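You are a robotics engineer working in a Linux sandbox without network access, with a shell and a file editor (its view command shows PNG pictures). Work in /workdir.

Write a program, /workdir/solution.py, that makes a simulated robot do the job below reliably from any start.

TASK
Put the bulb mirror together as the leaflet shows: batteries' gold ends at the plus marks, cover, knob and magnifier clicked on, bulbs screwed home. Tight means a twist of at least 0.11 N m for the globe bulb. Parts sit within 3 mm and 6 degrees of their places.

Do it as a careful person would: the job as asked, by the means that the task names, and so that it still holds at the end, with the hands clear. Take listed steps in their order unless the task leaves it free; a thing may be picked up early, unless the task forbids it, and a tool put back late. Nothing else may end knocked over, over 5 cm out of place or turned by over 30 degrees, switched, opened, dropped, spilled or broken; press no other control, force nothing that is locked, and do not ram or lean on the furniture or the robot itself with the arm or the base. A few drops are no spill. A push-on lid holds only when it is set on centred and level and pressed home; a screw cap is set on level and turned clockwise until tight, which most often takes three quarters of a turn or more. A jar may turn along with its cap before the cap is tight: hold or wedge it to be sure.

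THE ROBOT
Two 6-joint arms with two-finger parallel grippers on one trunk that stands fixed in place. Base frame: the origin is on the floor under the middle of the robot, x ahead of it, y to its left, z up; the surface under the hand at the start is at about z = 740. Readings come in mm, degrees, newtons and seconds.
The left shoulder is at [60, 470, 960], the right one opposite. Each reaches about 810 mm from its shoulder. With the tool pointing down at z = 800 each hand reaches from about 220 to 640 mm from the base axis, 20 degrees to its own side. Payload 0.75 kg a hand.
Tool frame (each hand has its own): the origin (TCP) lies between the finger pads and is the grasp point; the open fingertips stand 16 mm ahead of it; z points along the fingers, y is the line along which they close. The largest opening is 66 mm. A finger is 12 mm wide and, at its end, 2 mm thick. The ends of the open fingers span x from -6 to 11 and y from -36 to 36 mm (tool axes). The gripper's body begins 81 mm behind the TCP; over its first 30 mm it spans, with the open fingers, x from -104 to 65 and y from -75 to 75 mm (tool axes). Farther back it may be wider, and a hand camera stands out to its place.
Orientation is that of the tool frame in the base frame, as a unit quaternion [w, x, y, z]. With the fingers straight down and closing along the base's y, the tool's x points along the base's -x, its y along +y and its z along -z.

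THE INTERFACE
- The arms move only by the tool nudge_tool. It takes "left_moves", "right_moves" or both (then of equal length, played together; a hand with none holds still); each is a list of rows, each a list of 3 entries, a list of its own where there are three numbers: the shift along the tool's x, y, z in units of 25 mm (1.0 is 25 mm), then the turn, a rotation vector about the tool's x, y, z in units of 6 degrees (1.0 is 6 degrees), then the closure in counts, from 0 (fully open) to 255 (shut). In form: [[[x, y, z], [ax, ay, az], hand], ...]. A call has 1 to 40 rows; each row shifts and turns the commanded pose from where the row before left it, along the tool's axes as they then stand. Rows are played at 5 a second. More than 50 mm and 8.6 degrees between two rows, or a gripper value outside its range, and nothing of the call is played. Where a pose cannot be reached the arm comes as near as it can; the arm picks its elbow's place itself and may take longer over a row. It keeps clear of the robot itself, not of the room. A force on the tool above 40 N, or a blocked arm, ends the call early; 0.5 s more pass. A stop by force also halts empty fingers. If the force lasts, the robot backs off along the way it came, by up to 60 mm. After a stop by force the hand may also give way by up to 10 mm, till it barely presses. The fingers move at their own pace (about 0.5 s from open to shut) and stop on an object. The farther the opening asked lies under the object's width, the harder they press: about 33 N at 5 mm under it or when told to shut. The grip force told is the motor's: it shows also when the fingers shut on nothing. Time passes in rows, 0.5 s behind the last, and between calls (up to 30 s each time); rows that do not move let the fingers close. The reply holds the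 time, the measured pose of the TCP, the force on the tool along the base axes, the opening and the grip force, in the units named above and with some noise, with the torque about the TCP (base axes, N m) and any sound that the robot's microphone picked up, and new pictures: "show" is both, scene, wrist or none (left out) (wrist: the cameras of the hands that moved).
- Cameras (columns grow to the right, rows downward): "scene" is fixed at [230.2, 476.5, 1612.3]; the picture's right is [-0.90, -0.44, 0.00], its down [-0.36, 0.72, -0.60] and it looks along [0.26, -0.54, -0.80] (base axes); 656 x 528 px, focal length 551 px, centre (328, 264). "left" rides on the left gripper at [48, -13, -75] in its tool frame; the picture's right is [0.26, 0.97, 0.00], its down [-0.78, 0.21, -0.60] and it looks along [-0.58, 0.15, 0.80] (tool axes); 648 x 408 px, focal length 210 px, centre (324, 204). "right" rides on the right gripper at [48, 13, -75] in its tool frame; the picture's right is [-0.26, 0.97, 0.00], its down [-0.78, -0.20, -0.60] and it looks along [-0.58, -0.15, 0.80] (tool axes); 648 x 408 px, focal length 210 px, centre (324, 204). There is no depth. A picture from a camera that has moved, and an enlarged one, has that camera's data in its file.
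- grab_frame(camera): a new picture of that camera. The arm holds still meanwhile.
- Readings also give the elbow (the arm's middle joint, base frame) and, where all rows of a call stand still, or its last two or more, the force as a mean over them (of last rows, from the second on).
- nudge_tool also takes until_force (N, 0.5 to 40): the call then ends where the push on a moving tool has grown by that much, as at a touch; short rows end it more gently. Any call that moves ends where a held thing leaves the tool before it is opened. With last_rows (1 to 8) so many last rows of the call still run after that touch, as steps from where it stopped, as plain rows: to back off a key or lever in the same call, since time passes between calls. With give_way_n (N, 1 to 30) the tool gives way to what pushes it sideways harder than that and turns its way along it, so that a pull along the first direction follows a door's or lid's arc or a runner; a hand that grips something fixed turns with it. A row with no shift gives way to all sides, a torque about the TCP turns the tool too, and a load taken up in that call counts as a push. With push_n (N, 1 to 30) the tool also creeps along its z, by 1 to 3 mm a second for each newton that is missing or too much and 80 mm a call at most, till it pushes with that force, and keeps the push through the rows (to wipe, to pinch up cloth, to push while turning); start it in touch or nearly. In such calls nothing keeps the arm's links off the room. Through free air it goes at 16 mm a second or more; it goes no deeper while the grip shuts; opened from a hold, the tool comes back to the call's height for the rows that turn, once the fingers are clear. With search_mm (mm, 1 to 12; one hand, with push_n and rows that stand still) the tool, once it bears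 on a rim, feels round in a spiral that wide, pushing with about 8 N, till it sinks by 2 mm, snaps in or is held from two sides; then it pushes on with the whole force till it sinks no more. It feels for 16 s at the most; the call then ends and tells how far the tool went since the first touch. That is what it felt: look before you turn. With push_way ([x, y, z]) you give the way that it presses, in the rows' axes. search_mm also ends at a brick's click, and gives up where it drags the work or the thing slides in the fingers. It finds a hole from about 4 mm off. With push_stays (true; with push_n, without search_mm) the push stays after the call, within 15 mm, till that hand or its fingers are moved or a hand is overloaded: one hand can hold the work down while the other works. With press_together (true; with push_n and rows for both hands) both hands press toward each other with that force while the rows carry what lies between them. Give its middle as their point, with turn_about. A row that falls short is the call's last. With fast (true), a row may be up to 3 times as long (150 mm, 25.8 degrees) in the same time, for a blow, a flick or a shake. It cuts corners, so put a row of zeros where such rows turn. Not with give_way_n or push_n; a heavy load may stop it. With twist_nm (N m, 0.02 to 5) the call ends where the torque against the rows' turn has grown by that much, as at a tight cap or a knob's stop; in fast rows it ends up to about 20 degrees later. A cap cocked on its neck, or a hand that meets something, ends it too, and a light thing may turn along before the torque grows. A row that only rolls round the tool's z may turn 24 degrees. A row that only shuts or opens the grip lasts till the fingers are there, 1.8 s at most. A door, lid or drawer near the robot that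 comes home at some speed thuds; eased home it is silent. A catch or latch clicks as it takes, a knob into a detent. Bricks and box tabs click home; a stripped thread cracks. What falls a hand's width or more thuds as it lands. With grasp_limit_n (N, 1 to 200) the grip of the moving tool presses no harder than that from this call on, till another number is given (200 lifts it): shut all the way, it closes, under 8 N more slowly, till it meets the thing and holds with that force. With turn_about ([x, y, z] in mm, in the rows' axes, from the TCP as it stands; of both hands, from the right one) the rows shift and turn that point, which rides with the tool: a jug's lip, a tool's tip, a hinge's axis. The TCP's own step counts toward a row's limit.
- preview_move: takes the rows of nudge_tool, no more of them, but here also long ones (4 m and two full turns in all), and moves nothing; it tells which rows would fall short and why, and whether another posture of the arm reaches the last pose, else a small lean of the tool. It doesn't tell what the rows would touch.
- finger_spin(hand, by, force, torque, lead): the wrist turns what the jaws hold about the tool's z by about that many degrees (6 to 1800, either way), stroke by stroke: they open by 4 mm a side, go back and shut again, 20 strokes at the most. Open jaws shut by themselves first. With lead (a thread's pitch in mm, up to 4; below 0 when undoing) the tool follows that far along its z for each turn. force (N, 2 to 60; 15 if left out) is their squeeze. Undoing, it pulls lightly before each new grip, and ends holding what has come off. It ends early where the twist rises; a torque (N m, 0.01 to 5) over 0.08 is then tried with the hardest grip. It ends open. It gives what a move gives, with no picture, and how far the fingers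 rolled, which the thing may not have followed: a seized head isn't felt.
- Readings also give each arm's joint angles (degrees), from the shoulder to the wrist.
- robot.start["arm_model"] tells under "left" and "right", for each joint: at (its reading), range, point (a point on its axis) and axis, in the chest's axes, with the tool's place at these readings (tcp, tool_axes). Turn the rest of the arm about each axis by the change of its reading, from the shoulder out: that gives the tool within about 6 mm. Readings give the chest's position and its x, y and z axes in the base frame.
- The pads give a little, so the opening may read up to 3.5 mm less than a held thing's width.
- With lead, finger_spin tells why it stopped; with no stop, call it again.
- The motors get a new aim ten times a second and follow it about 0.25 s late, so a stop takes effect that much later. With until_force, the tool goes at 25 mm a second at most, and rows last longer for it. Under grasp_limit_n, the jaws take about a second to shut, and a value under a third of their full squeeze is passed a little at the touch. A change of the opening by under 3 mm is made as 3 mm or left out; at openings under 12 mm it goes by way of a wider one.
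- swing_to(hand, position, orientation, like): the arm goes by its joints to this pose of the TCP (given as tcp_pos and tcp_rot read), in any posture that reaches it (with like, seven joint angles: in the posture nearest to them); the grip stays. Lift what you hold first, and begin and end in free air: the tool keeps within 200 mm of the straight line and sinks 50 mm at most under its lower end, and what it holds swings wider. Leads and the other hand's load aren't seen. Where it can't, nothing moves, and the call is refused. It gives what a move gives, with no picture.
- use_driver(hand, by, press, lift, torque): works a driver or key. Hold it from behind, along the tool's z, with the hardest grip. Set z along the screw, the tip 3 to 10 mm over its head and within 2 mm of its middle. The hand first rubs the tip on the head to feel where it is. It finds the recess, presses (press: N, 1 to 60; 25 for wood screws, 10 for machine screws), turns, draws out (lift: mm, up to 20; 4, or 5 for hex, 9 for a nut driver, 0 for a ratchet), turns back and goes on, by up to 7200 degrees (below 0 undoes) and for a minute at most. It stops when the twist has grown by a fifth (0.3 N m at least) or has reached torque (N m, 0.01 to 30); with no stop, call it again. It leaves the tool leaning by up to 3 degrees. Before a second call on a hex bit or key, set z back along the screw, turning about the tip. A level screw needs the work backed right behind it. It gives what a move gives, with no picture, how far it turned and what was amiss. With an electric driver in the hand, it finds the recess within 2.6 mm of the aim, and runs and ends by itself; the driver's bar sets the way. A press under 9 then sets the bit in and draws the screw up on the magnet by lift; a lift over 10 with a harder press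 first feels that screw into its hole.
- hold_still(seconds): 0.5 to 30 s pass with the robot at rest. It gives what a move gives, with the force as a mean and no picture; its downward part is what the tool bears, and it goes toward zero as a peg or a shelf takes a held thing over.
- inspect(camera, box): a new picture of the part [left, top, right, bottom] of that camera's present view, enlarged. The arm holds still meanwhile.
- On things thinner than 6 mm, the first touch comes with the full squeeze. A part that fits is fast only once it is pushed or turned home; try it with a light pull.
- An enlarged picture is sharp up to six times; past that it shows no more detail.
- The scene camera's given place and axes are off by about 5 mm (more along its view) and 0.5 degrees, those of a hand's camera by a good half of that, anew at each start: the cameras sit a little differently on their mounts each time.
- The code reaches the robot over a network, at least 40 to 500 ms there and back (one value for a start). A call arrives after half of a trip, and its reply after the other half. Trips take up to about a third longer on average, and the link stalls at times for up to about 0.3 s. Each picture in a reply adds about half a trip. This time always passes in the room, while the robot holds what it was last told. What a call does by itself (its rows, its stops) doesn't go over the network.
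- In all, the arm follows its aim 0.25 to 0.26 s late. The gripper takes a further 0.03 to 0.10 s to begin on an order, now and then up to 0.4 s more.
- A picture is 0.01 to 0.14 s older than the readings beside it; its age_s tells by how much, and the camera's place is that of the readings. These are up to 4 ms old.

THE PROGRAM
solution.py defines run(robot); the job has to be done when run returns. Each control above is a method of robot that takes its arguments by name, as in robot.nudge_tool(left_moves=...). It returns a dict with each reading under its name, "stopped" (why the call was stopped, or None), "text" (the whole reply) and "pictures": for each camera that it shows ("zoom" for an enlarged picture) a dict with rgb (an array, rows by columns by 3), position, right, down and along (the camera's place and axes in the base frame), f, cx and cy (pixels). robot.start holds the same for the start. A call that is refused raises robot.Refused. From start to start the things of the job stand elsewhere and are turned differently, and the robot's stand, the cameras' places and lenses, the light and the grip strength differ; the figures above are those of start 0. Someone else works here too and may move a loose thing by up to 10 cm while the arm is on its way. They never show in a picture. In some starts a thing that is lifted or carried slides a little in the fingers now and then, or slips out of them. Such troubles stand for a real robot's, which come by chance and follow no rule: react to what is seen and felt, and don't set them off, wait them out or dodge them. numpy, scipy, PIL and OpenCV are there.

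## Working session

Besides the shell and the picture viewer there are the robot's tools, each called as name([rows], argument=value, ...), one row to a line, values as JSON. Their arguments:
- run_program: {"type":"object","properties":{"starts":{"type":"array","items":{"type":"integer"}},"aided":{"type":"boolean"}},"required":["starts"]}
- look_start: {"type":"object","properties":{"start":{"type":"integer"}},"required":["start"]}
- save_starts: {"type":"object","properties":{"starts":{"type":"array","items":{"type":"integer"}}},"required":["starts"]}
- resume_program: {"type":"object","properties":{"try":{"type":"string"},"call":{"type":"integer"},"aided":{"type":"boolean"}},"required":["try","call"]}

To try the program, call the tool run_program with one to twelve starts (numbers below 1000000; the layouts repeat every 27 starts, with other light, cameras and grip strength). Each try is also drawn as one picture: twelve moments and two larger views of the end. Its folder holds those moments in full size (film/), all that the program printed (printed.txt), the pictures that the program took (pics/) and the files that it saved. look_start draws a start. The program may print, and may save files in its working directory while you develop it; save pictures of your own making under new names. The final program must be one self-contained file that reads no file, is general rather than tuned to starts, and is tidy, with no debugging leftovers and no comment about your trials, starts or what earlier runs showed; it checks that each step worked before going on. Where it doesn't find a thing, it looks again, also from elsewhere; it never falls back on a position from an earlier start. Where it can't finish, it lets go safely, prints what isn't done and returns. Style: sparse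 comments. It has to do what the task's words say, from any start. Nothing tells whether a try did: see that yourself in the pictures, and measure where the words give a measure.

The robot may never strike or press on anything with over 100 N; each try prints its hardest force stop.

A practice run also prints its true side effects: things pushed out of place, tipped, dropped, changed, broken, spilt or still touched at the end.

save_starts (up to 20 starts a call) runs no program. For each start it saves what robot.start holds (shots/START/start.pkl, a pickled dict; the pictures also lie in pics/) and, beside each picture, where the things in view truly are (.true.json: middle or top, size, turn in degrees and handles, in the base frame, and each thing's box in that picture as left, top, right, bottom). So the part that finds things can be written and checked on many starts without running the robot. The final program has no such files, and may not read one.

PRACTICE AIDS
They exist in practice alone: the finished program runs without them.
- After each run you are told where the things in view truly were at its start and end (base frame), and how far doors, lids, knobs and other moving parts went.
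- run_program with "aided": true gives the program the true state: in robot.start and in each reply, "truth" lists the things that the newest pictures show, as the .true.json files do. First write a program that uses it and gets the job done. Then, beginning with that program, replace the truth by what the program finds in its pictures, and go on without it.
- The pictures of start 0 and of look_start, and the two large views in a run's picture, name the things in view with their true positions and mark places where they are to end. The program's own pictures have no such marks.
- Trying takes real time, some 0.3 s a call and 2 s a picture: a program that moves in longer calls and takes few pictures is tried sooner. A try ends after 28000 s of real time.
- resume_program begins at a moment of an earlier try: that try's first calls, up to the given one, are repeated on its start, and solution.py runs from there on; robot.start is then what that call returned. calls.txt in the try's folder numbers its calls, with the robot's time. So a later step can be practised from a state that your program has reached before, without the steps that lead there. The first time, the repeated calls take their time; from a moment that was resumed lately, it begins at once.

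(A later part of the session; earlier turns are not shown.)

```bash
cd /workdir && awk -F'[][ ]' '($2>=474 && $2<=520) || ($2>=556 && $2<=625)' runs/022_start16/log.txt | grep -v "FETCH" | sed 's/ M \[.*//; s/hits [0-9]* //' | cut -c1-170
```

```text
[474 1021] mirror l share 0.93 innov [0.1 0.4 0. -0.1 1.3 0.3]
[475 1021] fit bulb held share 0.58 change [-1.2 -1.3 0.2 -0.3 -0.6 -0.3] true-est [-2.5 1.3 -1. ] tilt 2/2
[475 1021] cap score 1.66 change [-0.5 0.4 0.1] true-est [-3.2 1.7 -1.2] tilt 2/1
[481 1030] settle x5 z 787.0 elbow 124 tilt 43 off [-2.8 1.2 -2.1] F [4.6 -5.9 -1.6] w 36.0
[483 1033] bear2 from z 783.3 off [-3.1 -1.3 -0. ] F [2.7 -6.8 8.9] w 36.0
[484 1034] bear4 from z 783.3 off [-3.2 -1. -0. ] F [3.4 -6.8 11.4] w 36.0
[485 1036] PRINT right bulb 2 did not enter; trying again
[485 1036] INSERT left right bulb 2
[485 1036] LAY_DOWN left 
[489 1047] pickup right bulb 2 cost 1.4 left [365.1 355.4 759.1] tilt 40 q [-36. 51. 89. 28. 74. 25.]
[491 1052] loose bu(352,355) bu(725,311)
[492 1052] fit bulb share 0.85 change [-1.5 0.1 0. -0.1 0.1 0.2] true-est [-1.8 1.8 0.7] tilt 73/71
[492 1052] pickup right bulb 2 cost 1.3 left [352.5 355.4 758.1] tilt 39 q [-40. 48. 82. 32. 68. 29.]
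[496 1060] settle x1 z 764.2 elbow 82 tilt 39 off [0.4 -0.8 1.6] F [0.3 -0.4 2.2] w 51.8
[499 1063] fit bulb held share 0.76 change [-0.1 -0.3 -1.2 -0.4 -0. -0.1] true-est [-1.5 1.3 0.9] tilt 71/69
[499 1063] cap score 1.66 change [0.1 -0.7 0.1] true-est [-1.6 1.7 0.8] tilt 71/70
[499 1063] INSERT left right bulb 2
[500 1069] mirror l share 0.88 innov [0.1 0.3 -0. -1. 0.1 0.3]
[501 1069] fit bulb held share 0.61 change [-0.1 0.1 0.6 -0.6 -0.1 -0.2] true-est [-3. 1.7 -1.6] tilt 1/1
[501 1069] cap score 1.53 change [-0.4 0.3 0.3] true-est [-3.2 2.3 -1.8] tilt 1/1
[504 1074] settle x2 z 787.0 elbow 114 tilt 32 off [-0.3 -0. 0.8] F [2.9 -7. -2.3] w 35.3
[506 1078] bear2 from z 783.2 off [-2.8 -2.1 -0. ] F [1. -4.9 8.7] w 35.3
[507 1079] bear4 from z 783.1 off [-3. -1.5 -0.1] F [2.1 -5.6 10.5] w 35.3
[508 1080] PRINT right bulb 2 did not enter; trying again
[508 1080] INSERT left right bulb 2
[509 1083] mirror l share 0.89 innov [0.1 0.3 -0.1 -0.6 0.5 0.2]
[510 1083] fit bulb held share 0.62 change [0.6 0. 0.6 -0.3 0.1 0. ] true-est [-2.4 2. -1.4] tilt 2/1
[510 1083] cap score 1.51 change [0. -0.1 -0. ] true-est [-2.2 2.4 -1.4] tilt 2/1
[516 1092] settle x5 z 787.0 elbow 115 tilt 33 off [-2.2 2.1 -2.7] F [-0.3 0.4 -0.9] w 35.3
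[518 1095] bear2 from z 781.3 off [-0.5 1.4 -1.5] F [2.4 -3. 1.3] w 35.3
[519 1096] bear4 from z 779.8 off [-0.6 2.2 -1.2] F [3.7 -6.3 3.1] w 35.3
[557 1184] mirror r share 0.87 innov [-0.1 0.1 0.2 0.4 -0.3 -0.8]
[558 1184] fit bulb share 0.99 change [0. -0. 0.1 0. 0.5 -5.7] true-est [-1.7 -0.1 -0.3] tilt 1/0
[558 1184] pickup right bulb 1 cost 10.8 left [724.7 310.5 759.5] tilt 51 q [-24. 79. 145. 60. 46. -83.]
[561 1197] loose bu(725,311)
[562 1197] fit bulb share 0.60 change [-1. -0.2 -0. 1. -2.2 -1.8] true-est [-18.4 12.7 0.3] tilt 72/73
[562 1197] pickup right bulb 1 cost 21.5 left [726.5 312.4 758.1] tilt 53 q [-25. 79. 142. 66. 44. 51.]
[566 1211] PRINT the left hand missed its grip; trying again
[566 1211] pickup right bulb 1 cost 23.5 left [726.5 312.4 758.1] tilt 53 q [-25. 79. 142. 66. 44. 51.]
[566 1211] ROLL_OUT left 
[568 1221] loose bu(751,326) bu(727,312)
[569 1221] fit bulb share 0.00 change [-0. 0. -0. 0. 0. 0.] true-est [2.6 22.7 0.3] tilt 72/73
[569 1221] PRINT the bulb is not where it was; trying again
[569 1221] pickup right bulb 1 cost 99.5 right [751. 325.9 757.6] tilt 53 q [41. 93. 178. 52. 78. 45.]
[569 1221] ROLL_OUT left 
[572 1236] loose bu(751,326)
[573 1236] fit bulb share 0.68 change [-0.9 -1. -0. -0.1 0.2 0.1] true-est [-2.5 0.2 0.7] tilt 72/73
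[577 1244] settle x2 z 782.7 elbow 141 tilt 56 off [-0.2 1.9 -3.1] F [6.2 -3.2 -3.4] w 0.0
[580 1250] SEARCH_ROUND left 
[582 1256] mirror l share 0.00 innov [-0. -0. -0. 0. 0. 0.]
[582 1256] mirror l share 0.00 innov [0. -0. -0. 0. 0. 0.]
[582 1256] loose bu(749,325)
[582 1256] loose bu(749,325)
[582 1256] pickup right bulb 1 cost 99.5 right [749.3 324.5 757.3] tilt 52 q [41. 93. 178. 50. 77. 46.]
[582 1256] ROLL_OUT left 
[584 1266] loose bu(749,325)
[585 1266] fit bulb share 0.64 change [-1.5 0.4 -0. -0.1 0.1 -0. ] true-est [-3.1 0.1 1.1] tilt 73/73
[589 1273] settle x2 z 782.2 elbow 141 tilt 56 off [0.5 1.9 -0.8] F [8.4 -4. -3.9] w 0.0
[592 1280] SEARCH_ROUND left 
[594 1285] mirror l share 0.00 innov [-0. -0. -0. 0. 0. 0.]
[594 1285] mirror l share 0.00 innov [-0. 0. -0. 0. 0. 0.]
[594 1285] loose bu(748,325)
[594 1285] loose bu(748,325)
[594 1285] pickup right bulb 1 cost 99.5 right [748.5 325.1 757.9] tilt 57 q [40. 94. 178. 56. 75. 46.]
[594 1285] PRINT the bulb cannot be reached; trying again
[594 1285] SURVEY bulb
[596 1315] loose 
[597 1318] loose 
[598 1322] loose 
[599 1325] loose 
[602 1337] loose 
[603 1342] loose 
[604 1349] loose 
[605 1356] loose 
[607 1360] loose bu(750,323)
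[607 1360] pickup right bulb 1 cost 99.5 right [749.9 323.5 758.8] tilt 53 q [41. 93. 178. 52. 73. 47.]
[607 1360] ROLL_OUT left 
[609 1371] loose bu(748,325)
[610 1371] fit bulb share 0.62 change [-1.5 0.2 0. -0.1 0. -0.1] true-est [-1.8 -0.3 1. ] tilt 73/73
[613 1377] settle x1 z 782.2 elbow 140 tilt 56 off [-0.1 -1. 1.4] F [-4.6 2.3 2.5] w 0.0
[616 1384] SEARCH_ROUND left 
[618 1390] mirror l share 0.00 innov [-0. 0. -0. 0. 0. 0.]
[618 1390] mirror l share 0.00 innov [-0. 0. -0. 0. 0. 0.]
[618 1390] loose bu(748,326)
[618 1390] loose bu(748,326)
[618 1390] pickup right bulb 1 cost 99.5 right [748.4 325.9 757.7] tilt 50 q [41. 93. 178. 49. 75. 45.]
[618 1390] ROLL_OUT left 
[620 1397] loose bu(748,326)
[621 1397] fit bulb share 0.69 change [-1.6 0.5 0. -0.3 0.1 -0. ] true-est [-2.4 0. 1.1] tilt 73/73
[624 1404] settle x1 z 782.2 elbow 139 tilt 56 off [-0.6 -0.4 0.6] F [-6.9 2.3 2.1] w 0.0
```

```bash
cd /workdir && wc -l src/*.py && cat src/h_job.py
```

```text
    85 src/a_geom.py
   284 src/b_view.py
   139 src/c_models.py
   181 src/c_parts.py
   237 src/d_arm.py
   130 src/dev.py
   162 src/e_rig.py
    18 src/exp.py
   181 src/f_bench.py
   284 src/g_plan.py
   462 src/h_job.py
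     1 src/state0.py
  2164 total


# ---------------------------------------------------------------- the job

# How high over its seat a part passes clear, and how low it has to come to count as having entered.
CLEAR_AT = {BATTERY: 15, COVER: 20, KNOB: 11, MAGNIFIER: 11, BULB: 12}
ENTERED_AT = {BATTERY: 7, COVER: 6, KNOB: 5, MAGNIFIER: 5, BULB: 4}
# Where to aim, ahead and sideways, after so many misses.
HOPS = 2 * np.array([(0, 0, 0), (1, 0, 0), (-1, 0, 0), (0, 1, 0), (0, -1, 0)])
THREAD_PITCH, STROKE = 2.8, 300


class Job:
    def __init__(self, robot):
        self.rig = Rig(robot)
        self.arms, self.bench = self.rig.arms, Bench(self.rig)
        self.planner = Planner(self.bench)
        self.parking = {arm: self.rig.parking_place(arm) for arm in self.arms}
        self.mirror_known, self.in_reach_for, self.worker = False, None, self.rig.right

    # moving and looking

    def park(self, arms):
        for arm in arms:
            if norm((self.parking[arm] - arm.frame)[:3, 3]) > 30:
                arm.travel(self.parking[arm], self.bench.relief())

    def move(self, arm, goal, **options):
        self.park([other for other in self.arms if other is not arm])
        self.worker = arm
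        return arm.travel(goal, self.bench.relief(), **options)

    def look_from(self, arm, goal):
        return self.rig.look(arm, self.move(arm, goal, rest=2, show="wrist"))

    def look_at(self, arm, tool, away=80):
        """Looks from a little way back of a tool pose."""
        frames = np.array([shift(0, 0, away * up) @ tool @ shift(0, 0, -away * back)
                           for back, up in ((0.85, 0.2), (0.6, 0.45), (0.3, 0.7), (0, 0.9), (0, 0.55))])
        cost = effort(arm, frames, self.bench.relief(), hand_skin(arm.width)) + 0.7 * np.arange(len(frames))
        return self.look_from(arm, frames[cost.argmin() if cost.min() < HOPELESS else -1])

    def look_over(self, arm, place, distance):
        """Looks at all that is round a place."""
        frames, fault = self.rig.viewpoints(arm, place * [1, 1, 0] + circle(110, MIRROR_TOP), distance)
        relief = self.bench.relief()
        fault += 9 * (relief.depths(frames, hand_skin(arm.width), relief.wide)[0] > -45)
        return self.look_from(arm, frames[fault.argmin()])

    def find_mirror(self):
        """Looks for the mirror anywhere on the table, from above and then from each hand."""
        rig = self.rig
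        self.park([arm for arm in self.arms if not arm.load])
        for arm in (None, *([arm for arm in self.arms if arm.load] or self.arms)):
            view = self.look_from(arm, arm.pointing([400, arm.sign * 120, 1010], -EZ)) if arm else rig.overview()
            for guess, _ in sweep(view, mirror_probes(view), MIRROR_TOP, range(0, 360, 10))[:2]:
                rig.expect_mirror(guess, 12)
                close = rig.look(arm) if arm else rig.zoom(None, apply(guess, box((-175, 175), (-140, 140), (0,))))
                close.hide_all(self.bench.fitted_pieces())
                if rig.fit_mirror(close, 0.66) is not None:
                    self.mirror_known, self.in_reach_for = True, None
                    return
        raise Trouble("the mirror was not found")

    def follow_mirror(self, view, least, doubts=(1.5, 12)):
        """Whether a view shows the mirror at or near its known place."""
        view.hide_all(self.bench.fitted_pieces(), 4)
        spread = self.rig.spread.copy()
        for doubt in doubts:
            self.rig.doubt_mirror(doubt)
            if self.rig.fit_mirror(view, least + 0.005 * doubt) is not None:
                return True
            self.rig.spread = spread.copy()
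        return False

    def sight_mirror(self, arm, tool, away=65):
        """Measures the mirror from near a tool pose. Where glare spoils that, a wider view has to bear it out."""
        close = self.look_at(arm, tool, away)
        if self.follow_mirror(close, 0.65):
            return
        if not self.follow_mirror(self.look_over(arm, self.rig.mirror[:3, 3], 220), 0.6):
            self.mirror_known = False
            raise Trouble("the mirror is not where it was")
        self.follow_mirror(self.look_at(arm, tool, away), 0.42, (0.5,))

    def calibrate(self, arm):
        rig, mounts, good = self.rig, [], 0
        for roll, distance in [(0, 290), (60, 220), (130, 220), (0, 195), (-60, 220), (-130, 220), (-30, 250), (30, 250), (0, 270)]:
            frames, fault = rig.viewpoints(arm, apply(rig.mirror, FRAME_EDGE[0][::4]), distance, roll, 20)
            places = frames[:, :3, 3] - rig.mirror[:3, 3]
            fault += 9 * ((places[:, 0] > 10) | (places[:, 2] < 80))
            reply = self.move(arm, frames[fault.argmin()], rest=2, show="wrist")
            mount, share = mount_by_fingers(arm, rig.hand_view(arm, reply["pictures"][arm.side], masked=False))
            if share > 0.6:
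                mounts.append(step_of(inv(arm.given_mount) @ mount))
                arm.mount = arm.given_mount @ moved(np.median(mounts, axis=0))
            good += rig.fit_mirror(rig.look(arm, reply)) is not None
            if good == 6:
                break
        if good < 3 or not mounts:
            self.mirror_known = False
            raise Trouble(f"the {arm.side} hand's camera could not be calibrated")
        arm.calibrated = True

    def loose(self, kind):
        return [part for part in self.bench.loose if part.kind is kind]

    def survey(self, kind=None):
        """Looks the table over: all of it, or till a part of this kind is found."""
        self.bench.sharpness[:] = 0
        for arm in sorted(self.arms, key=lambda arm: arm is not self.worker):
            arm.grip(OPENING)
            for _ in range(4):
                gain, frame = self.planner.lookout(arm)
                if gain < 0.03 or self.loose(kind):
                    break
                self.bench.observe(self.look_from(arm, frame))
        if not self.loose(kind):
            self.park(self.arms)
            self.bench.observe(self.rig.overview())
        self.bench.chart()

    def search_round(self, arm, place):
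        """Looks for loose parts round a place, on the mirror and beside it."""
        arm.lost_at = None
        arm.grip(OPENING)
        view = self.look_over(arm, place, 220)
        self.follow_mirror(view, 0.65)
        self.bench.observe(view, on_mirror=True)
        self.bench.observe(view)

    def close_fit(self, arm, kind, guess, slack, hidden=()):
        """Fits a part in an enlarged picture. Gives the fit and the view."""
        view = self.rig.zoom(arm, apply(guess, kind.hull + 9 * unit(kind.hull)))
        view.hide_all(hidden)
        near, sought = (kind.fit([view], guess, slack, start) for start in (guess, kind.seek(view, guess, slack)))
        return sought if sought.share > near.share + 0.06 else near, view

    def sight_part(self, arm, part, tool):
        """Measures a loose part from near a tool pose."""
        kind, bench, place = part.kind, self.bench, part.place
        arm.grip(OPENING)
        bench.observe(self.look_at(arm, tool), bench.on_mirror(place))
        if part not in bench.loose or part.kind is not kind or norm(part.place - place) > 25:
            raise Trouble(f"the {kind.name} has been moved")
        others = [apply(other.pose, points) for other in bench.loose if other is not part for points, _ in other.kind.pieces]
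        slack = perch_slack(kind) if bench.on_mirror(place) else rest_slack(kind, part.pose)
        fit, _ = self.close_fit(arm, kind, part.pose, slack, others)
        if fit.share < 0.45:
            bench.loose.remove(part)
            raise Trouble(f"the {kind.name} is not where it was")
        part.pose = fit.pose

    def view_load(self, arm, turn, slip):
        """Measures how the part sits in the hand."""
        load, guess = arm.load, arm.frame @ arm.load.pose
        askew = turn if load.kind is BULB else 1.0
        axes = np.kron(np.eye(2), load.pose[:3, :3])
        slack = axes.T @ spread_of([askew, turn, askew, slip, 0.3, slip]) @ axes
        fit, view = self.close_fit(arm, load.kind, guess, slack)
        if fit.share > 0.5:
            load.pose = inv(view.tool) @ fit.pose
        if load.kind is BULB:
            frame, score = aim_cap(view, pose(guess[:3, :3], (view.tool @ load.pose)[:3, 3]))
            if score > 1.1:
                load.pose = inv(view.tool) @ frame

    # handling

    def grab(self, arm, grasp, width):
        """Comes down round a thing and grips it."""
        opening = arm.width
        arm.go(shift(0, 0, 5) @ grasp, learn=False)
        if (arm.frame - grasp)[2, 3] < 10:
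            arm.settle(grasp, within=1.2, tries=3)
        if (arm.frame - grasp)[2, 3] < 3.5:
            arm.grip(0, grasp_limit_n=200)
            if abs(arm.width - width) < 3.5:
                return
            arm.grip(opening)
        arm.rise(35)
        raise Trouble(f"the {arm.side} hand missed its grip")

    def pull_mirror(self, arm, tools, _):
        """Slides the mirror over the table by one of its empty sockets."""
        tools = inv(self.rig.mirror) @ tools
        before = self.rig.mirror
        arm.grip(gape(KNOB))
        self.sight_mirror(arm, before @ tools[0], 80)
        if norm((self.rig.mirror - before)[:3, 3]) > 10:
            return
        tools = self.rig.mirror @ tools
        self.move(arm, shift(0, 0, 25) @ tools[0])
        self.grab(arm, tools[0], 24)
        start, path = arm.frame, arm.joints_for(tools[1:])
        drag = 8 * unit((tools[-1] - tools[0])[:3, 3])
        ahead = np.array([min(1, n / 4) * arm.torques(q, (0, 0, 0), drag) / STIFFNESS for n, q in enumerate(path, 1)])
        arm.follow(path, learn=False, ahead=ahead)
        arm.relax()
        arm.grip(gape(KNOB))
        self.rig.expect_mirror(arm.frame @ inv(start) @ self.rig.mirror, 10)
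        self.sight_mirror(arm, arm.frame, 80)

    def roll_out(self, part, arm, tools, after):
        """Strokes a bulb with the shut fingers, so that it rolls to where it can be gripped."""
        before = part.pose
        self.sight_part(arm, part, tools[0])
        if angle(before[:3, 2], part.pose[:3, 2]) > 15:
            return
        tools = shift(part.place - before[:3, 3]) @ tools
        arm.grip(0)
        self.move(arm, shift(0, 0, 25) @ tools[0])
        arm.settle(shift(0, 0, 12) @ tools[0], FINGERTIP, 1.5, 2)
        arm.go(tools[0], pace=5, learn=False)
        arm.go(tools[-1], pace=4, learn=False)
        arm.rise(30)
        self.bench.loose.remove(part)
        self.search_round(arm, after[:3, 3])

    def fetch(self, step, seat):
        kind, bench = seat.kind, self.bench
        if not self.loose(kind):
            self.survey(kind)
        for arm in self.arms:
            if not self.loose(kind):
                self.search_round(arm, self.rig.mirror[:3, 3])
        if not self.loose(kind):
            raise Trouble(f"no {kind.name} was found")
        cost, arm, part, grasp = self.planner.pickup(seat, self.loose(kind), self.arms)
        stroke = cost > 8 and kind is BULB and self.planner.stroke(part)
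        if stroke:
            return self.roll_out(part, *stroke)
        pull = cost > 11 and bench.wanted(BULB) and self.planner.pull_aside(step, seat, self.loose(kind), cost)
        if pull:
            return self.pull_mirror(*pull)
        if cost >= HOPELESS - 10:
            bench.loose.remove(part)
            raise Trouble(f"the {kind.name} cannot be reached")
        if len(part.failed_grasps) > 3:
            bench.loose.remove(part)
            raise Trouble(f"the {kind.name} has to be found anew")
        self.sight_part(arm, part, grasp)
        self.pick_up(arm, part, seat)

    def pick_up(self, arm, part, seat):
        kind, bench = part.kind, self.bench
        cost, _, _, grasp = self.planner.pickup(seat, [part], [arm])
        part.failed_grasps.append(grasp)
        if cost >= HOPELESS - 10:
            raise Trouble(f"the {kind.name} cannot be reached by the {arm.side} hand")
        arm.grip(gape(kind))
        view = self.look_from(arm, shift(0, 0, 30) @ grasp)
        if bench.is_gone(part, view):
            bench.loose.remove(part)
            raise Trouble(f"the {kind.name} has been moved")
        self.grab(arm, grasp, kind.width)
        held = inv(grasp) @ upright(part)
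        held[[0, 2], 3] = (inv(arm.frame) @ part.pose)[[0, 2], 3]
        bench.loose.remove(part)
        arm.load = Part(kind, held)
        arm.rise(35, rest=2)
        self.view_load(arm, 10 if kind is BULB or bench.on_mirror(part.place) else 3, 2)

    def lay_down(self, arm, tool):
        load = arm.load
        self.move(arm, shift(0, 0, 10) @ tool)
        arm.go(tool, pace=4, learn=False)
        arm.let_go(gape(load.kind))
        self.bench.loose.append(Part(load.kind, arm.frame @ load.pose))
        arm.rise(35)

    def insert(self, arm, seat):
        """Sets the held part into its seat, or lays it down to be taken in a better way."""
        kind, load = seat.kind, arm.load

        def plan():
            cost, frames = self.planner.fitting(arm, seat, load.pose[None], self.bench.relief())
            return cost[0] + 2 * len(load.failed_grasps), frames[0]

        cost, goal = plan()
        if cost > 5:
            other, spot = self.planner.laying(arm, seat)
            if other < cost or cost >= HOPELESS:
                return self.lay_down(arm, spot)
        self.sight_mirror(arm, goal)
        self.view_load(arm, 6, 2.5)
        cost, goal = plan()
        if cost >= HOPELESS:
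            return
        goal = shift(about(EZ, heading(goal[:3, 1]) + 90) @ HOPS[seat.misses % len(HOPS)]) @ goal
        point = apply(load.pose, BULB_TIP * (kind is BULB))

        def height():
            return (apply(arm.frame, point) - apply(goal, point))[2]

        self.move(arm, shift(0, 0, CLEAR_AT[kind] + 5) @ goal)
        arm.settle(shift(0, 0, CLEAR_AT[kind]) @ goal, point)
        arm.clicked = False
        arm.go(goal, pace=4, learn=False)
        arm.bear(shift(0, 0, height()) @ goal, point, 2 if kind is BULB else 6)
        if height() > ENTERED_AT[kind] and not arm.clicked:
            arm.bear(shift(0, 0, height()) @ goal, point, 4 if kind is BULB else 9)
        if height() > ENTERED_AT[kind] and not arm.clicked:
            load.failed_grasps.append(goal)
            seat.misses += 1
            arm.rise(25)
            raise Trouble(f"{seat.name} did not enter")
        if kind is not BULB and not arm.clicked:
            arm.bear(shift(0, 0, height()) @ goal, point, 12)
        arm.relax()
        arm.let_go(kind.width + 10)
        seat.filled, seat.arm, seat.tool, seat.presses = True, arm, inv(self.rig.mirror) @ goal, 0
        arm.rise(25)
        seat.clicked = arm.clicked and kind is not BULB

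    def inspect_seat(self, arm, seat, tool):
        """The pose of the part in this seat, against its right one. One that is askew or gone is taken for loose again."""
        arm.grip(OPENING)
        self.sight_mirror(arm, tool)
        kind, place = seat.kind, self.rig.mirror @ seat.pose
        if kind is BULB:
            fit, _ = self.close_fit(arm, kind, shift(0, 0, LOOSE_FIT / 2) @ place, (3, 3, 2, 1.5, 1.5, 4), self.bench.fitted_pieces(but=seat))
        else:
            fit, _ = self.close_fit(arm, kind, shift(0, 0, 0 if seat.clicked else 2) @ place, perch_slack(kind))
        miss = inv(place) @ fit.pose
        askew = norm(miss[:2, 3]) > 5 if kind is BULB else norm(miss[:2, 3]) > 3 or angle(miss[:3, 2], EZ) > 7 or seat.presses > 1
        if not seat.clicked and (fit.share < 0.4 or askew):
            seat.filled, seat.misses = False, seat.misses + 1
            if fit.share < 0.4:
                arm.lost_at = place[:3, 3]
            else:
                self.bench.loose.append(Part(kind, fit.pose, blur=0.1))
            raise Trouble(f"{seat.name} does not sit right")
        return miss

    def press_home(self, seat):
        """Presses on the part with the shut fingers, harder and harder, till it clicks."""
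        arm, kind = seat.arm, seat.kind
        if not seat.clicked:
            top = self.rig.mirror @ seat.pose @ shift(0, 0, kind.hull[:, 2].max())
            tool = pose((self.rig.mirror @ seat.tool)[:3, :3], top[:3, 3]) @ shift(-FINGERTIP)
            arm.grip(0)
            self.move(arm, shift(0, 0, 16) @ tool)
            arm.settle(shift(0, 0, 10) @ tool, FINGERTIP, 1.2, 2)
            arm.clicked = False
            arm.go(tool, pace=4, learn=False)
            for force in (10, 17, 23, 28, 33):
                if arm.clicked or arm.bear(shift(0, 0, (arm.frame - tool)[2, 3]) @ tool, FINGERTIP, force, rest=1)["stopped"]:
                    break
            arm.rise(25)
            seat.clicked, seat.presses = arm.clicked, seat.presses + 1
        self.inspect_seat(arm, seat, self.rig.mirror @ seat.tool)
        if not seat.clicked:
            raise Trouble(f"{seat.name} did not click")
        seat.done = True

    def screw_home(self, seat):
        """Rolls the bulb down with a light grip, stroke by stroke, and tightens it."""
        arm, way = self.planner.screwing(seat)

        def tool(roll, height):
            return arm.pointing(apply(self.rig.mirror @ seat.pose, height * EZ), way, roll) @ shift(0, 0, -9)

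        def take(roll, height, force):
            arm.renew_aim()
            if abs(roll - arm.q[5]) > 3:
                arm.roll(roll - arm.q[5])
            arm.settle(tool(roll, height), within=1.5, tries=2)
            arm.grip(0, grasp_limit_n=force)
            if abs(arm.width - BULB.width) > 3.5:
                raise Trouble(f"{seat.name} could not be gripped")

        def tighten():
            # With the closing line in the plane of the tool's lean, the pads add no twist of their own.
            roll = max(range(-140, 111, 10), key=lambda roll: abs(tool(roll + 18, 0)[2, 1]) - abs(roll - arm.q[5]) / 4000)
            take(roll, 0, 20)
            stop = arm.roll(36, pace=4, rest=3, twist_nm=0.33)["stopped"]
            tight = "torque" in stop if stop else -arm.read("wrist_torque") @ arm.frame[:3, 2] > 0.22
            arm.grip(48)
            return tight

        first = -STROKE / 2
        height = np.clip(self.inspect_seat(arm, seat, tool(-60, LOOSE_FIT))[2, 3], 0, LOOSE_FIT)
        arm.grip(48)
        self.move(arm, tool(first, height + 5))
        for _ in range(8):
            take(first, max(height - 1, 0), 9)
            stop = arm.roll(STROKE, 24 if height > 2.5 else 14, twist_nm=0.07 + 0.1 * norm(way[:2]))["stopped"]
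            height -= THREAD_PITCH * (arm.q[5] - first) / 360
            arm.grip(48)
            if (stop or height < -1) and tighten():
                seat.done = self.inspect_seat(arm, seat, tool(np.clip(arm.q[5], -90, 90), 0))[2, 3] < 3.5
                break
        if not seat.done:
            raise Trouble(f"{seat.name} did not screw home")

    # the order of work

    def advance(self, step):
        """Does the next thing that this step needs."""
        if not self.mirror_known:
            return self.find_mirror()
        for arm in self.arms:
            if not arm.calibrated:
                return self.calibrate(arm)
        if not self.bench.charted:
            return self.survey()
        seat = max((seat for seat in step if not seat.done),
                   key=lambda seat: (seat.filled, self.planner.stretch(self.planner.entry(seat)[:3, 3]).min()))
        for arm in self.arms:
            if arm.load:
                return self.insert(arm, seat)
            if arm.lost_at is not None:
                return self.search_round(arm, arm.lost_at)
        if seat.filled:
            return self.screw_home(seat) if seat.kind is BULB else self.press_home(seat)
        pull = self.in_reach_for is not step and self.planner.pull_into_reach(step)
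        if pull:
            return self.pull_mirror(*pull)
        self.in_reach_for = step
        return self.fetch(step, seat)

    def complete(self, step):
        troubles = 0
        for _ in range(30 + 20 * len(step)):
            if all(seat.done for seat in step) or troubles > 9 + 5 * len(step):
                break
            try:
                self.advance(step)
            except (Trouble, self.rig.robot.Refused) as trouble:
                print(f"{trouble}; trying again")
                troubles += 1
                self.free_hands()
        return all(seat.done for seat in step)

    def free_hands(self):
        for arm in self.arms:
            if arm.closure == 255 and not arm.load:
                arm.grip(arm.width + 12)

    def withdraw(self):
        for arm in sorted(self.arms, key=lambda arm: arm is not self.worker):
            for _ in range(3):
                try:
                    if arm.load:
                        self.lay_down(arm, self.planner.laying(arm)[1])
                    self.park([arm])
                    break
                except (Trouble, self.rig.robot.Refused) as trouble:
                    print(trouble)

    def work(self):
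        for step in self.bench.steps:
            if not self.complete(step):
                break
        self.withdraw()
        left = [seat.name for seat in self.bench.seats if not seat.done]
        print("Not done: " + ", ".join(left) if left else "The bulb mirror is put together.")


def run(robot):
    Job(robot).work()
```

```bash
cd /workdir && cat src/a_geom.py src/d_arm.py
```

```text
"""Assembles the bulb mirror: batteries, cover, knob, magnifier, then the six bulbs."""
import math
import re

import cv2
import numpy as np
from numpy.linalg import inv, norm
from scipy.spatial.transform import Rotation

EX, EY, EZ = np.eye(3)
TABLE = 740.0
CHANCE = np.random.default_rng(0)


# ---------------------------------------------------------------- geometry (mm, degrees)

def rot(vector):
    vector = np.radians(np.asarray(vector, float))
    size = norm(vector, axis=-1)[..., None, None]
    cross = np.cross(np.eye(3), vector[..., None, :])
    return np.eye(3) + np.sinc(size / math.pi) * cross + np.sinc(size / math.tau) ** 2 / 2 * cross @ cross


def rotvec(matrix):
    return np.degrees(Rotation.from_matrix(matrix[..., :3, :3]).as_rotvec())


def pose(turn=np.eye(3), place=(0, 0, 0)):
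    turn, place = np.asarray(turn, float), np.asarray(place, float)
    out = np.zeros(np.broadcast_shapes(turn.shape[:-2], place.shape[:-1]) + (4, 4))
    out[..., :3, :3], out[..., :3, 3], out[..., 3, 3] = turn, place, 1
    return out


def shift(*place):
    return pose(place=place[0] if len(place) == 1 else place)


def moved(step):
    """The pose of a step: three turns, then three shifts."""
    step = np.asarray(step, float)
    return pose(rot(step[..., :3]), step[..., 3:])


def step_of(frame):
    return np.concatenate([rotvec(frame), frame[..., :3, 3]], -1)


def apply(frame, points):
    place = frame[..., None, :3, 3] if frame.ndim > 2 else frame[:3, 3]
    return np.asarray(points, float) @ frame[..., :3, :3].swapaxes(-1, -2) + place


def slopes_of(function, x, nudge=0.01):
    return np.column_stack([(function(x + d) - function(x - d)) / (2 * nudge) for d in nudge * np.eye(len(x))])


def unit(v):
    v = np.asarray(v, float)
    return v / np.maximum(norm(v, axis=-1, keepdims=True), 1e-9)


def angle(a, b):
    return np.degrees(np.arccos(np.clip((unit(a) * unit(b)).sum(-1), -1, 1)))


def wrap(degrees):
    return (degrees + 180) % 360 - 180


def heading(v):
    return np.degrees(np.arctan2(v[..., 1], v[..., 0]))


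def swing(a, b):
    """The least rotation that takes direction a to direction b."""
    return rot(unit(np.cross(a, np.add(b, [1e-7, 2e-7, 0]))) * angle(a, b)[..., None])


def about(axis, degrees):
    return rot(np.multiply.outer(degrees, axis))


def flat(x, y, z, turn):
    return pose(about(EZ, turn), [x, y, z])


# ---------------------------------------------------------------- the arms

UPPER_ARM, FOREARM, HAND = 305.9, 300.0, 199.75
OPENING = 66.0
# How far joint zeros, the shoulder's seat and the tool's seat may be off their readings.
ARM_DOUBT = np.array([1.2, 0.6, 0.7, 3, 1.5, 1.2, 0.3, 0.3, 0.3, 4, 3, 1.5, 0.3, 0.3, 0.3, 0.6, 0.6, 0.8])
JOINT_PLAY = np.array([0.04, 0.04, 0.06, 0.1, 0.1, 0.1])
FRICTION = np.array([0.15, 1.15, 0.4, 0.15, 0.27, 0.25])
STIFFNESS = np.array([2.3, 4.2, 5.5, 2.3, 2.0, 0.8])
SAG = np.array([0, 1.5, -0.3, 0, 0.03, 0])


class Trouble(Exception):
    pass


def forward(q):
    """Tool pose and elbow, seen from the shoulder, for swivel, shoulder, elbow, twist, bend and roll."""
    swivel = about(EZ, q[..., 0])
    elbow = UPPER_ARM * (swivel @ about(EY, q[..., 1]))[..., 2]
    forearm = swivel @ about(EY, q[..., 1] + 90 - q[..., 2])
    turn = forearm @ about(EX, q[..., 3]) @ about(EY, q[..., 4] + 90) @ about(EZ, q[..., 5])
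    return pose(turn, elbow + FOREARM * forearm[..., 0] + HAND * turn[..., 2]), elbow


def backward(frame):
    wrist = frame[..., :3, 3] - HAND * frame[..., :3, 2]
    far = np.clip(norm(wrist, axis=-1), 50, UPPER_ARM + FOREARM - 0.1)
    swivel = heading(wrist)
    elbow = np.degrees(np.arccos((UPPER_ARM ** 2 + FOREARM ** 2 - far ** 2) / (2 * UPPER_ARM * FOREARM)))
    shoulder = angle(wrist, EZ) - np.degrees(np.arccos((UPPER_ARM ** 2 + far ** 2 - FOREARM ** 2) / (2 * UPPER_ARM * far)))
    turn = (about(EZ, swivel) @ about(EY, shoulder + 90 - elbow)).swapaxes(-1, -2) @ frame[..., :3, :3]
    twist, bend = np.degrees(np.arctan2(turn[..., 1, 2], -turn[..., 2, 2])), angle(turn[..., 2], EX)
    roll = heading(((about(EX, twist) @ about(EY, bend + 90)).swapaxes(-1, -2) @ turn)[..., 0])
    return np.stack([swivel, shoulder, elbow, twist, bend, roll], -1)


def leeway(q):
    """Degrees left before the first joint comes to the end of its useful range."""
    low, high = np.array([-110, -25, 50, -110, 14, -170]), np.array([110, 80.5, 163, 110, 122, 170])
    return np.minimum(q - low, high - q).min(-1)


def between(a, b, count):
    shares = np.arange(1, count + 1)[:, None] / count
    return pose(a[:3, :3] @ rot(shares * rotvec(inv(a) @ b)), a[:3, 3] + shares * (b - a)[:3, 3])


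class Arm:
    """One arm. Poses are true ones in the base frame; joints are as the motors read them."""

    def __init__(self, robot, side):
        self.robot, self.side, self.reading = robot, side, dict(robot.start)
        self.sign = sign = 1 if side == "left" else -1
        self.shoulder = np.add(robot.start["arm_model"][side]["point"][1], robot.start["chest position"]).round()
        self.given_mount = pose([[0.2562 * sign, -0.7757, -0.5768], [0.9666, 0.2053 * sign, 0.1531 * sign],
                                 [0, -0.5968, 0.8024]], (48.2, -12.75 * sign, -74.8))
        self.mount = self.given_mount
        self.bias = self.read("tcp_pos") - self.shoulder - self.reported(robot.start["pictures"][side])[:3, 3]
        self.errors, self.calibrated = np.zeros(18), False
        self.lead = np.array([-SAG, FRICTION - SAG, -FRICTION - SAG])
        self.closure, self.load, self.clicked, self.lost_at = 0, None, False, None
        self.note(robot.start)
        self.aim, self.aim_known = self.q, False

    def read(self, name):
        return np.array(self.reading[f"{self.side}_{name}"], float)

    def reported(self, picture):
        return shift(-self.shoulder) @ View.given(picture) @ inv(self.given_mount)

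    def note(self, reply):
        self.reading.update(reply)
        w, *xyz = self.read("tcp_rot")
        tool = pose(Rotation.from_quat([*xyz, w]).as_matrix(), self.read("tcp_pos") - self.bias - self.shoulder)

        def misfit(q):
            frame, elbow = forward(q)
            return np.r_[step_of(inv(tool) @ frame) * [2, 2, 2, 1, 1, 1], elbow + self.shoulder - self.read("elbow")]

        q = backward(tool)
        for _ in range(2):
            q = q - np.linalg.lstsq(slopes_of(misfit, q), misfit(q), rcond=1e-3)[0]
        self.q, self.width = q, float(self.read("width"))

    def call(self, control, **arguments):
        reply = getattr(self.robot, control)(**arguments)
        self.note(reply)
        self.clicked |= bool(re.search("heard:.*(snap|click)", reply["text"]))
        if reply["stopped"] or "out of reach" in reply["text"]:
            self.forget_aim()
        if self.load and self.width < self.load.kind.width - 6:
            lost, self.load, self.lost_at = self.load, None, self.frame[:3, 3]
            raise Trouble(f"the {lost.kind.name} slipped out of the {self.side} hand")
        return reply

    def nudge(self, rows, **options):
        return self.call("nudge_tool", **{self.side + "_moves": rows}, **options)

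    def still(self, count):
        return [[[0, 0, 0], [0, 0, 0], self.closure]] * count

    def frame_at(self, q, errors=None):
        errors = self.errors if errors is None else errors
        return shift(self.shoulder) @ moved(errors[6:12]) @ forward(q + errors[:6])[0] @ moved(errors[12:])

    def joints_for(self, frame):
        seat = shift(self.shoulder) @ moved(self.errors[6:12])
        return backward(inv(seat) @ frame @ inv(moved(self.errors[12:]))) - self.errors[:6]

    @property
    def frame(self):
        return self.frame_at(self.q)

    def pointing(self, place, way, roll=0):
        """The tool pose at this place whose z points this way, with the wrist at this roll."""
        frame = pose(swing(EZ, way), place)
        return frame @ pose(about(EZ, roll - self.joints_for(frame)[..., 5]))

    def command(self, aims, rest=0, **options):
        """Plays the motors' aims as rows. A stop ends it."""
        rows = []
        for aim in aims:
            for count in range(1, 60):
                frames = forward(np.linspace(self.aim, aim, count + 1))[0]
                steps = step_of(inv(frames[:-1]) @ frames[1:])
                if norm(steps[:, :3], axis=1).max() < 8.4 and norm(steps[:, 3:], axis=1).max() < 48:
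                    break
            rows += [[(step[3:] / 25).tolist(), (step[:3] / 6).tolist(), self.closure] for step in steps]
            self.aim = aim
        rows += self.still(rest)
        show = options.pop("show", "none")
        while True:
            part, rows = rows[:40], rows[40:]
            reply = self.nudge(part, show="none" if rows else show, **options)
            if reply["stopped"] or not rows:
                return reply

    def roll(self, degrees, pace=24, rest=0, **options):
        count = math.ceil(abs(degrees) / pace)
        self.aim = self.aim + [0, 0, 0, 0, 0, degrees]
        return self.nudge([[[0, 0, 0], [0, 0, degrees / count / 6], self.closure]] * count + self.still(rest), **options)

    def forget_aim(self):
        self.aim, self.aim_known = self.q, False

    def renew_aim(self):
        """In free air, makes the commanded pose a known one again."""
        if not self.aim_known:
            frame = forward(self.q - SAG)[0]
            x, y, z, w = Rotation.from_matrix(frame[:3, :3]).as_quat()
            try:
                self.call("swing_to", hand=self.side, position=(frame[:3, 3] + self.shoulder).tolist(), orientation=[w, x, y, z])
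            except self.robot.Refused:
                return
            self.aim, self.aim_known = backward(frame), True

    def follow(self, path, learn=True, ahead=0, **options):
        """Follows a path of joint angles, aiming ahead of each joint by what friction holds it back."""
        mark, way, aims, each = self.q, np.zeros(6, int), [], np.arange(6)
        for q in path:
            moves = abs(q - mark) > 0.09
            way, mark = np.where(moves, np.sign(q - mark), way).astype(int), np.where(moves, q, mark)
            aims.append(q + self.lead[way, each])
        reply = self.command(np.array(aims) + ahead, **options)
        if learn and self.aim_known:
            self.lead[way, each] += abs(way) * np.clip(0.45 * (path[-1] - self.q), -0.3, 0.3)
            usual = np.outer([0, 1, -1], FRICTION) - SAG
            self.lead = np.clip(self.lead, usual - FRICTION - 0.25, usual + FRICTION + 0.25)
        return reply

    def line(self, start, goal, pace):
        step = step_of(inv(start) @ goal)
        frames = between(start, goal, int(max(norm(step[3:]) / pace, norm(step[:3]) / 5)) + 1)
        if norm(step[3:]) > 6:
            frames = np.concatenate([frames[:-1], between([start, *frames][-2], goal, 4)[[1, 2, 3]]])
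        return list(self.joints_for(frames))

    def go(self, goal, pace=20, **options):
        return self.follow(self.line(self.frame, goal, pace), **options)

    def rise(self, mm, **options):
        reply = self.go(shift(0, 0, mm) @ self.frame, learn=False, **options)
        self.renew_aim()
        return reply

    def travel(self, goal, relief, **options):
        """Rises clear of what stands in the way, swings over and comes straight down on the goal."""
        if not self.aim_known:
            self.rise(25)
        start, q = self.frame, self.joints_for(goal)
        count = int(max(abs(q - self.q).max() / 7, norm((goal - start)[:3, 3]) / 32)) + 1
        frames = self.frame_at(np.linspace(self.q, q, count + 1))
        points = hand_skin(self.width)
        if self.load:
            points = np.vstack([points, apply(self.load.pose, self.load.kind.hull[::7])])
        lifts = relief.depths(frames, points, np.maximum(relief.wide, TABLE + 28))[0] + (18 if self.load else 24)
        heights = frames[:, 2, 3] + np.clip(lifts, 0, 200)
        heights = np.minimum(np.maximum.accumulate(heights), np.maximum.accumulate(heights[::-1])[::-1])
        frames[:, 2, 3] = np.maximum.reduce([heights, np.r_[heights[1:], 0], np.r_[0, heights[:-1]]])
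        path = self.line(start, frames[0], 25) if frames[0, 2, 3] > start[2, 3] + 1 else []
        path += list(self.joints_for(frames[1:]))
        path += self.line(frames[-1], goal, 20) if frames[-1, 2, 3] > goal[2, 3] + 1 else []
        reply = self.follow(path, learn=False, **options)
        if reply["stopped"]:
            raise Trouble(f"the {self.side} arm was stopped on its way: {reply['stopped']}")
        return reply

    def settle(self, goal, point=(0, 0, 0), within=0.8, tries=5):
        """Brings a point of the tool to where the goal has it; the height matters less."""
        for _ in range(tries):
            miss = apply(self.frame, point) - apply(goal, point)
            if norm(miss * [1, 1, 0.4]) < within and norm(rotvec(inv(goal) @ self.frame)) < 1.2:
                return
            self.go(goal)

    def torques(self, q, point, force):
        return np.degrees(force @ slopes_of(lambda x: apply(self.frame_at(x), point), q)) / 1000

    def bear(self, frame, point, force, **options):
        """Leans straight down with this force on what is under a point of the tool."""
        q = self.joints_for(frame)
        torque = self.torques(q, point, -force * EZ)
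        return self.command([q - SAG + FRICTION * np.tanh(2 * torque) + torque / STIFFNESS], **options)

    def relax(self):
        self.follow([self.q], learn=False)

    def grip(self, opening, **options):
        self.closure = int(round(255 * (1 - np.clip(opening, 0, OPENING) / OPENING)))
        return self.nudge(self.still(1), **options)

    def let_go(self, opening):
        self.load = None
        self.grip(opening)
```

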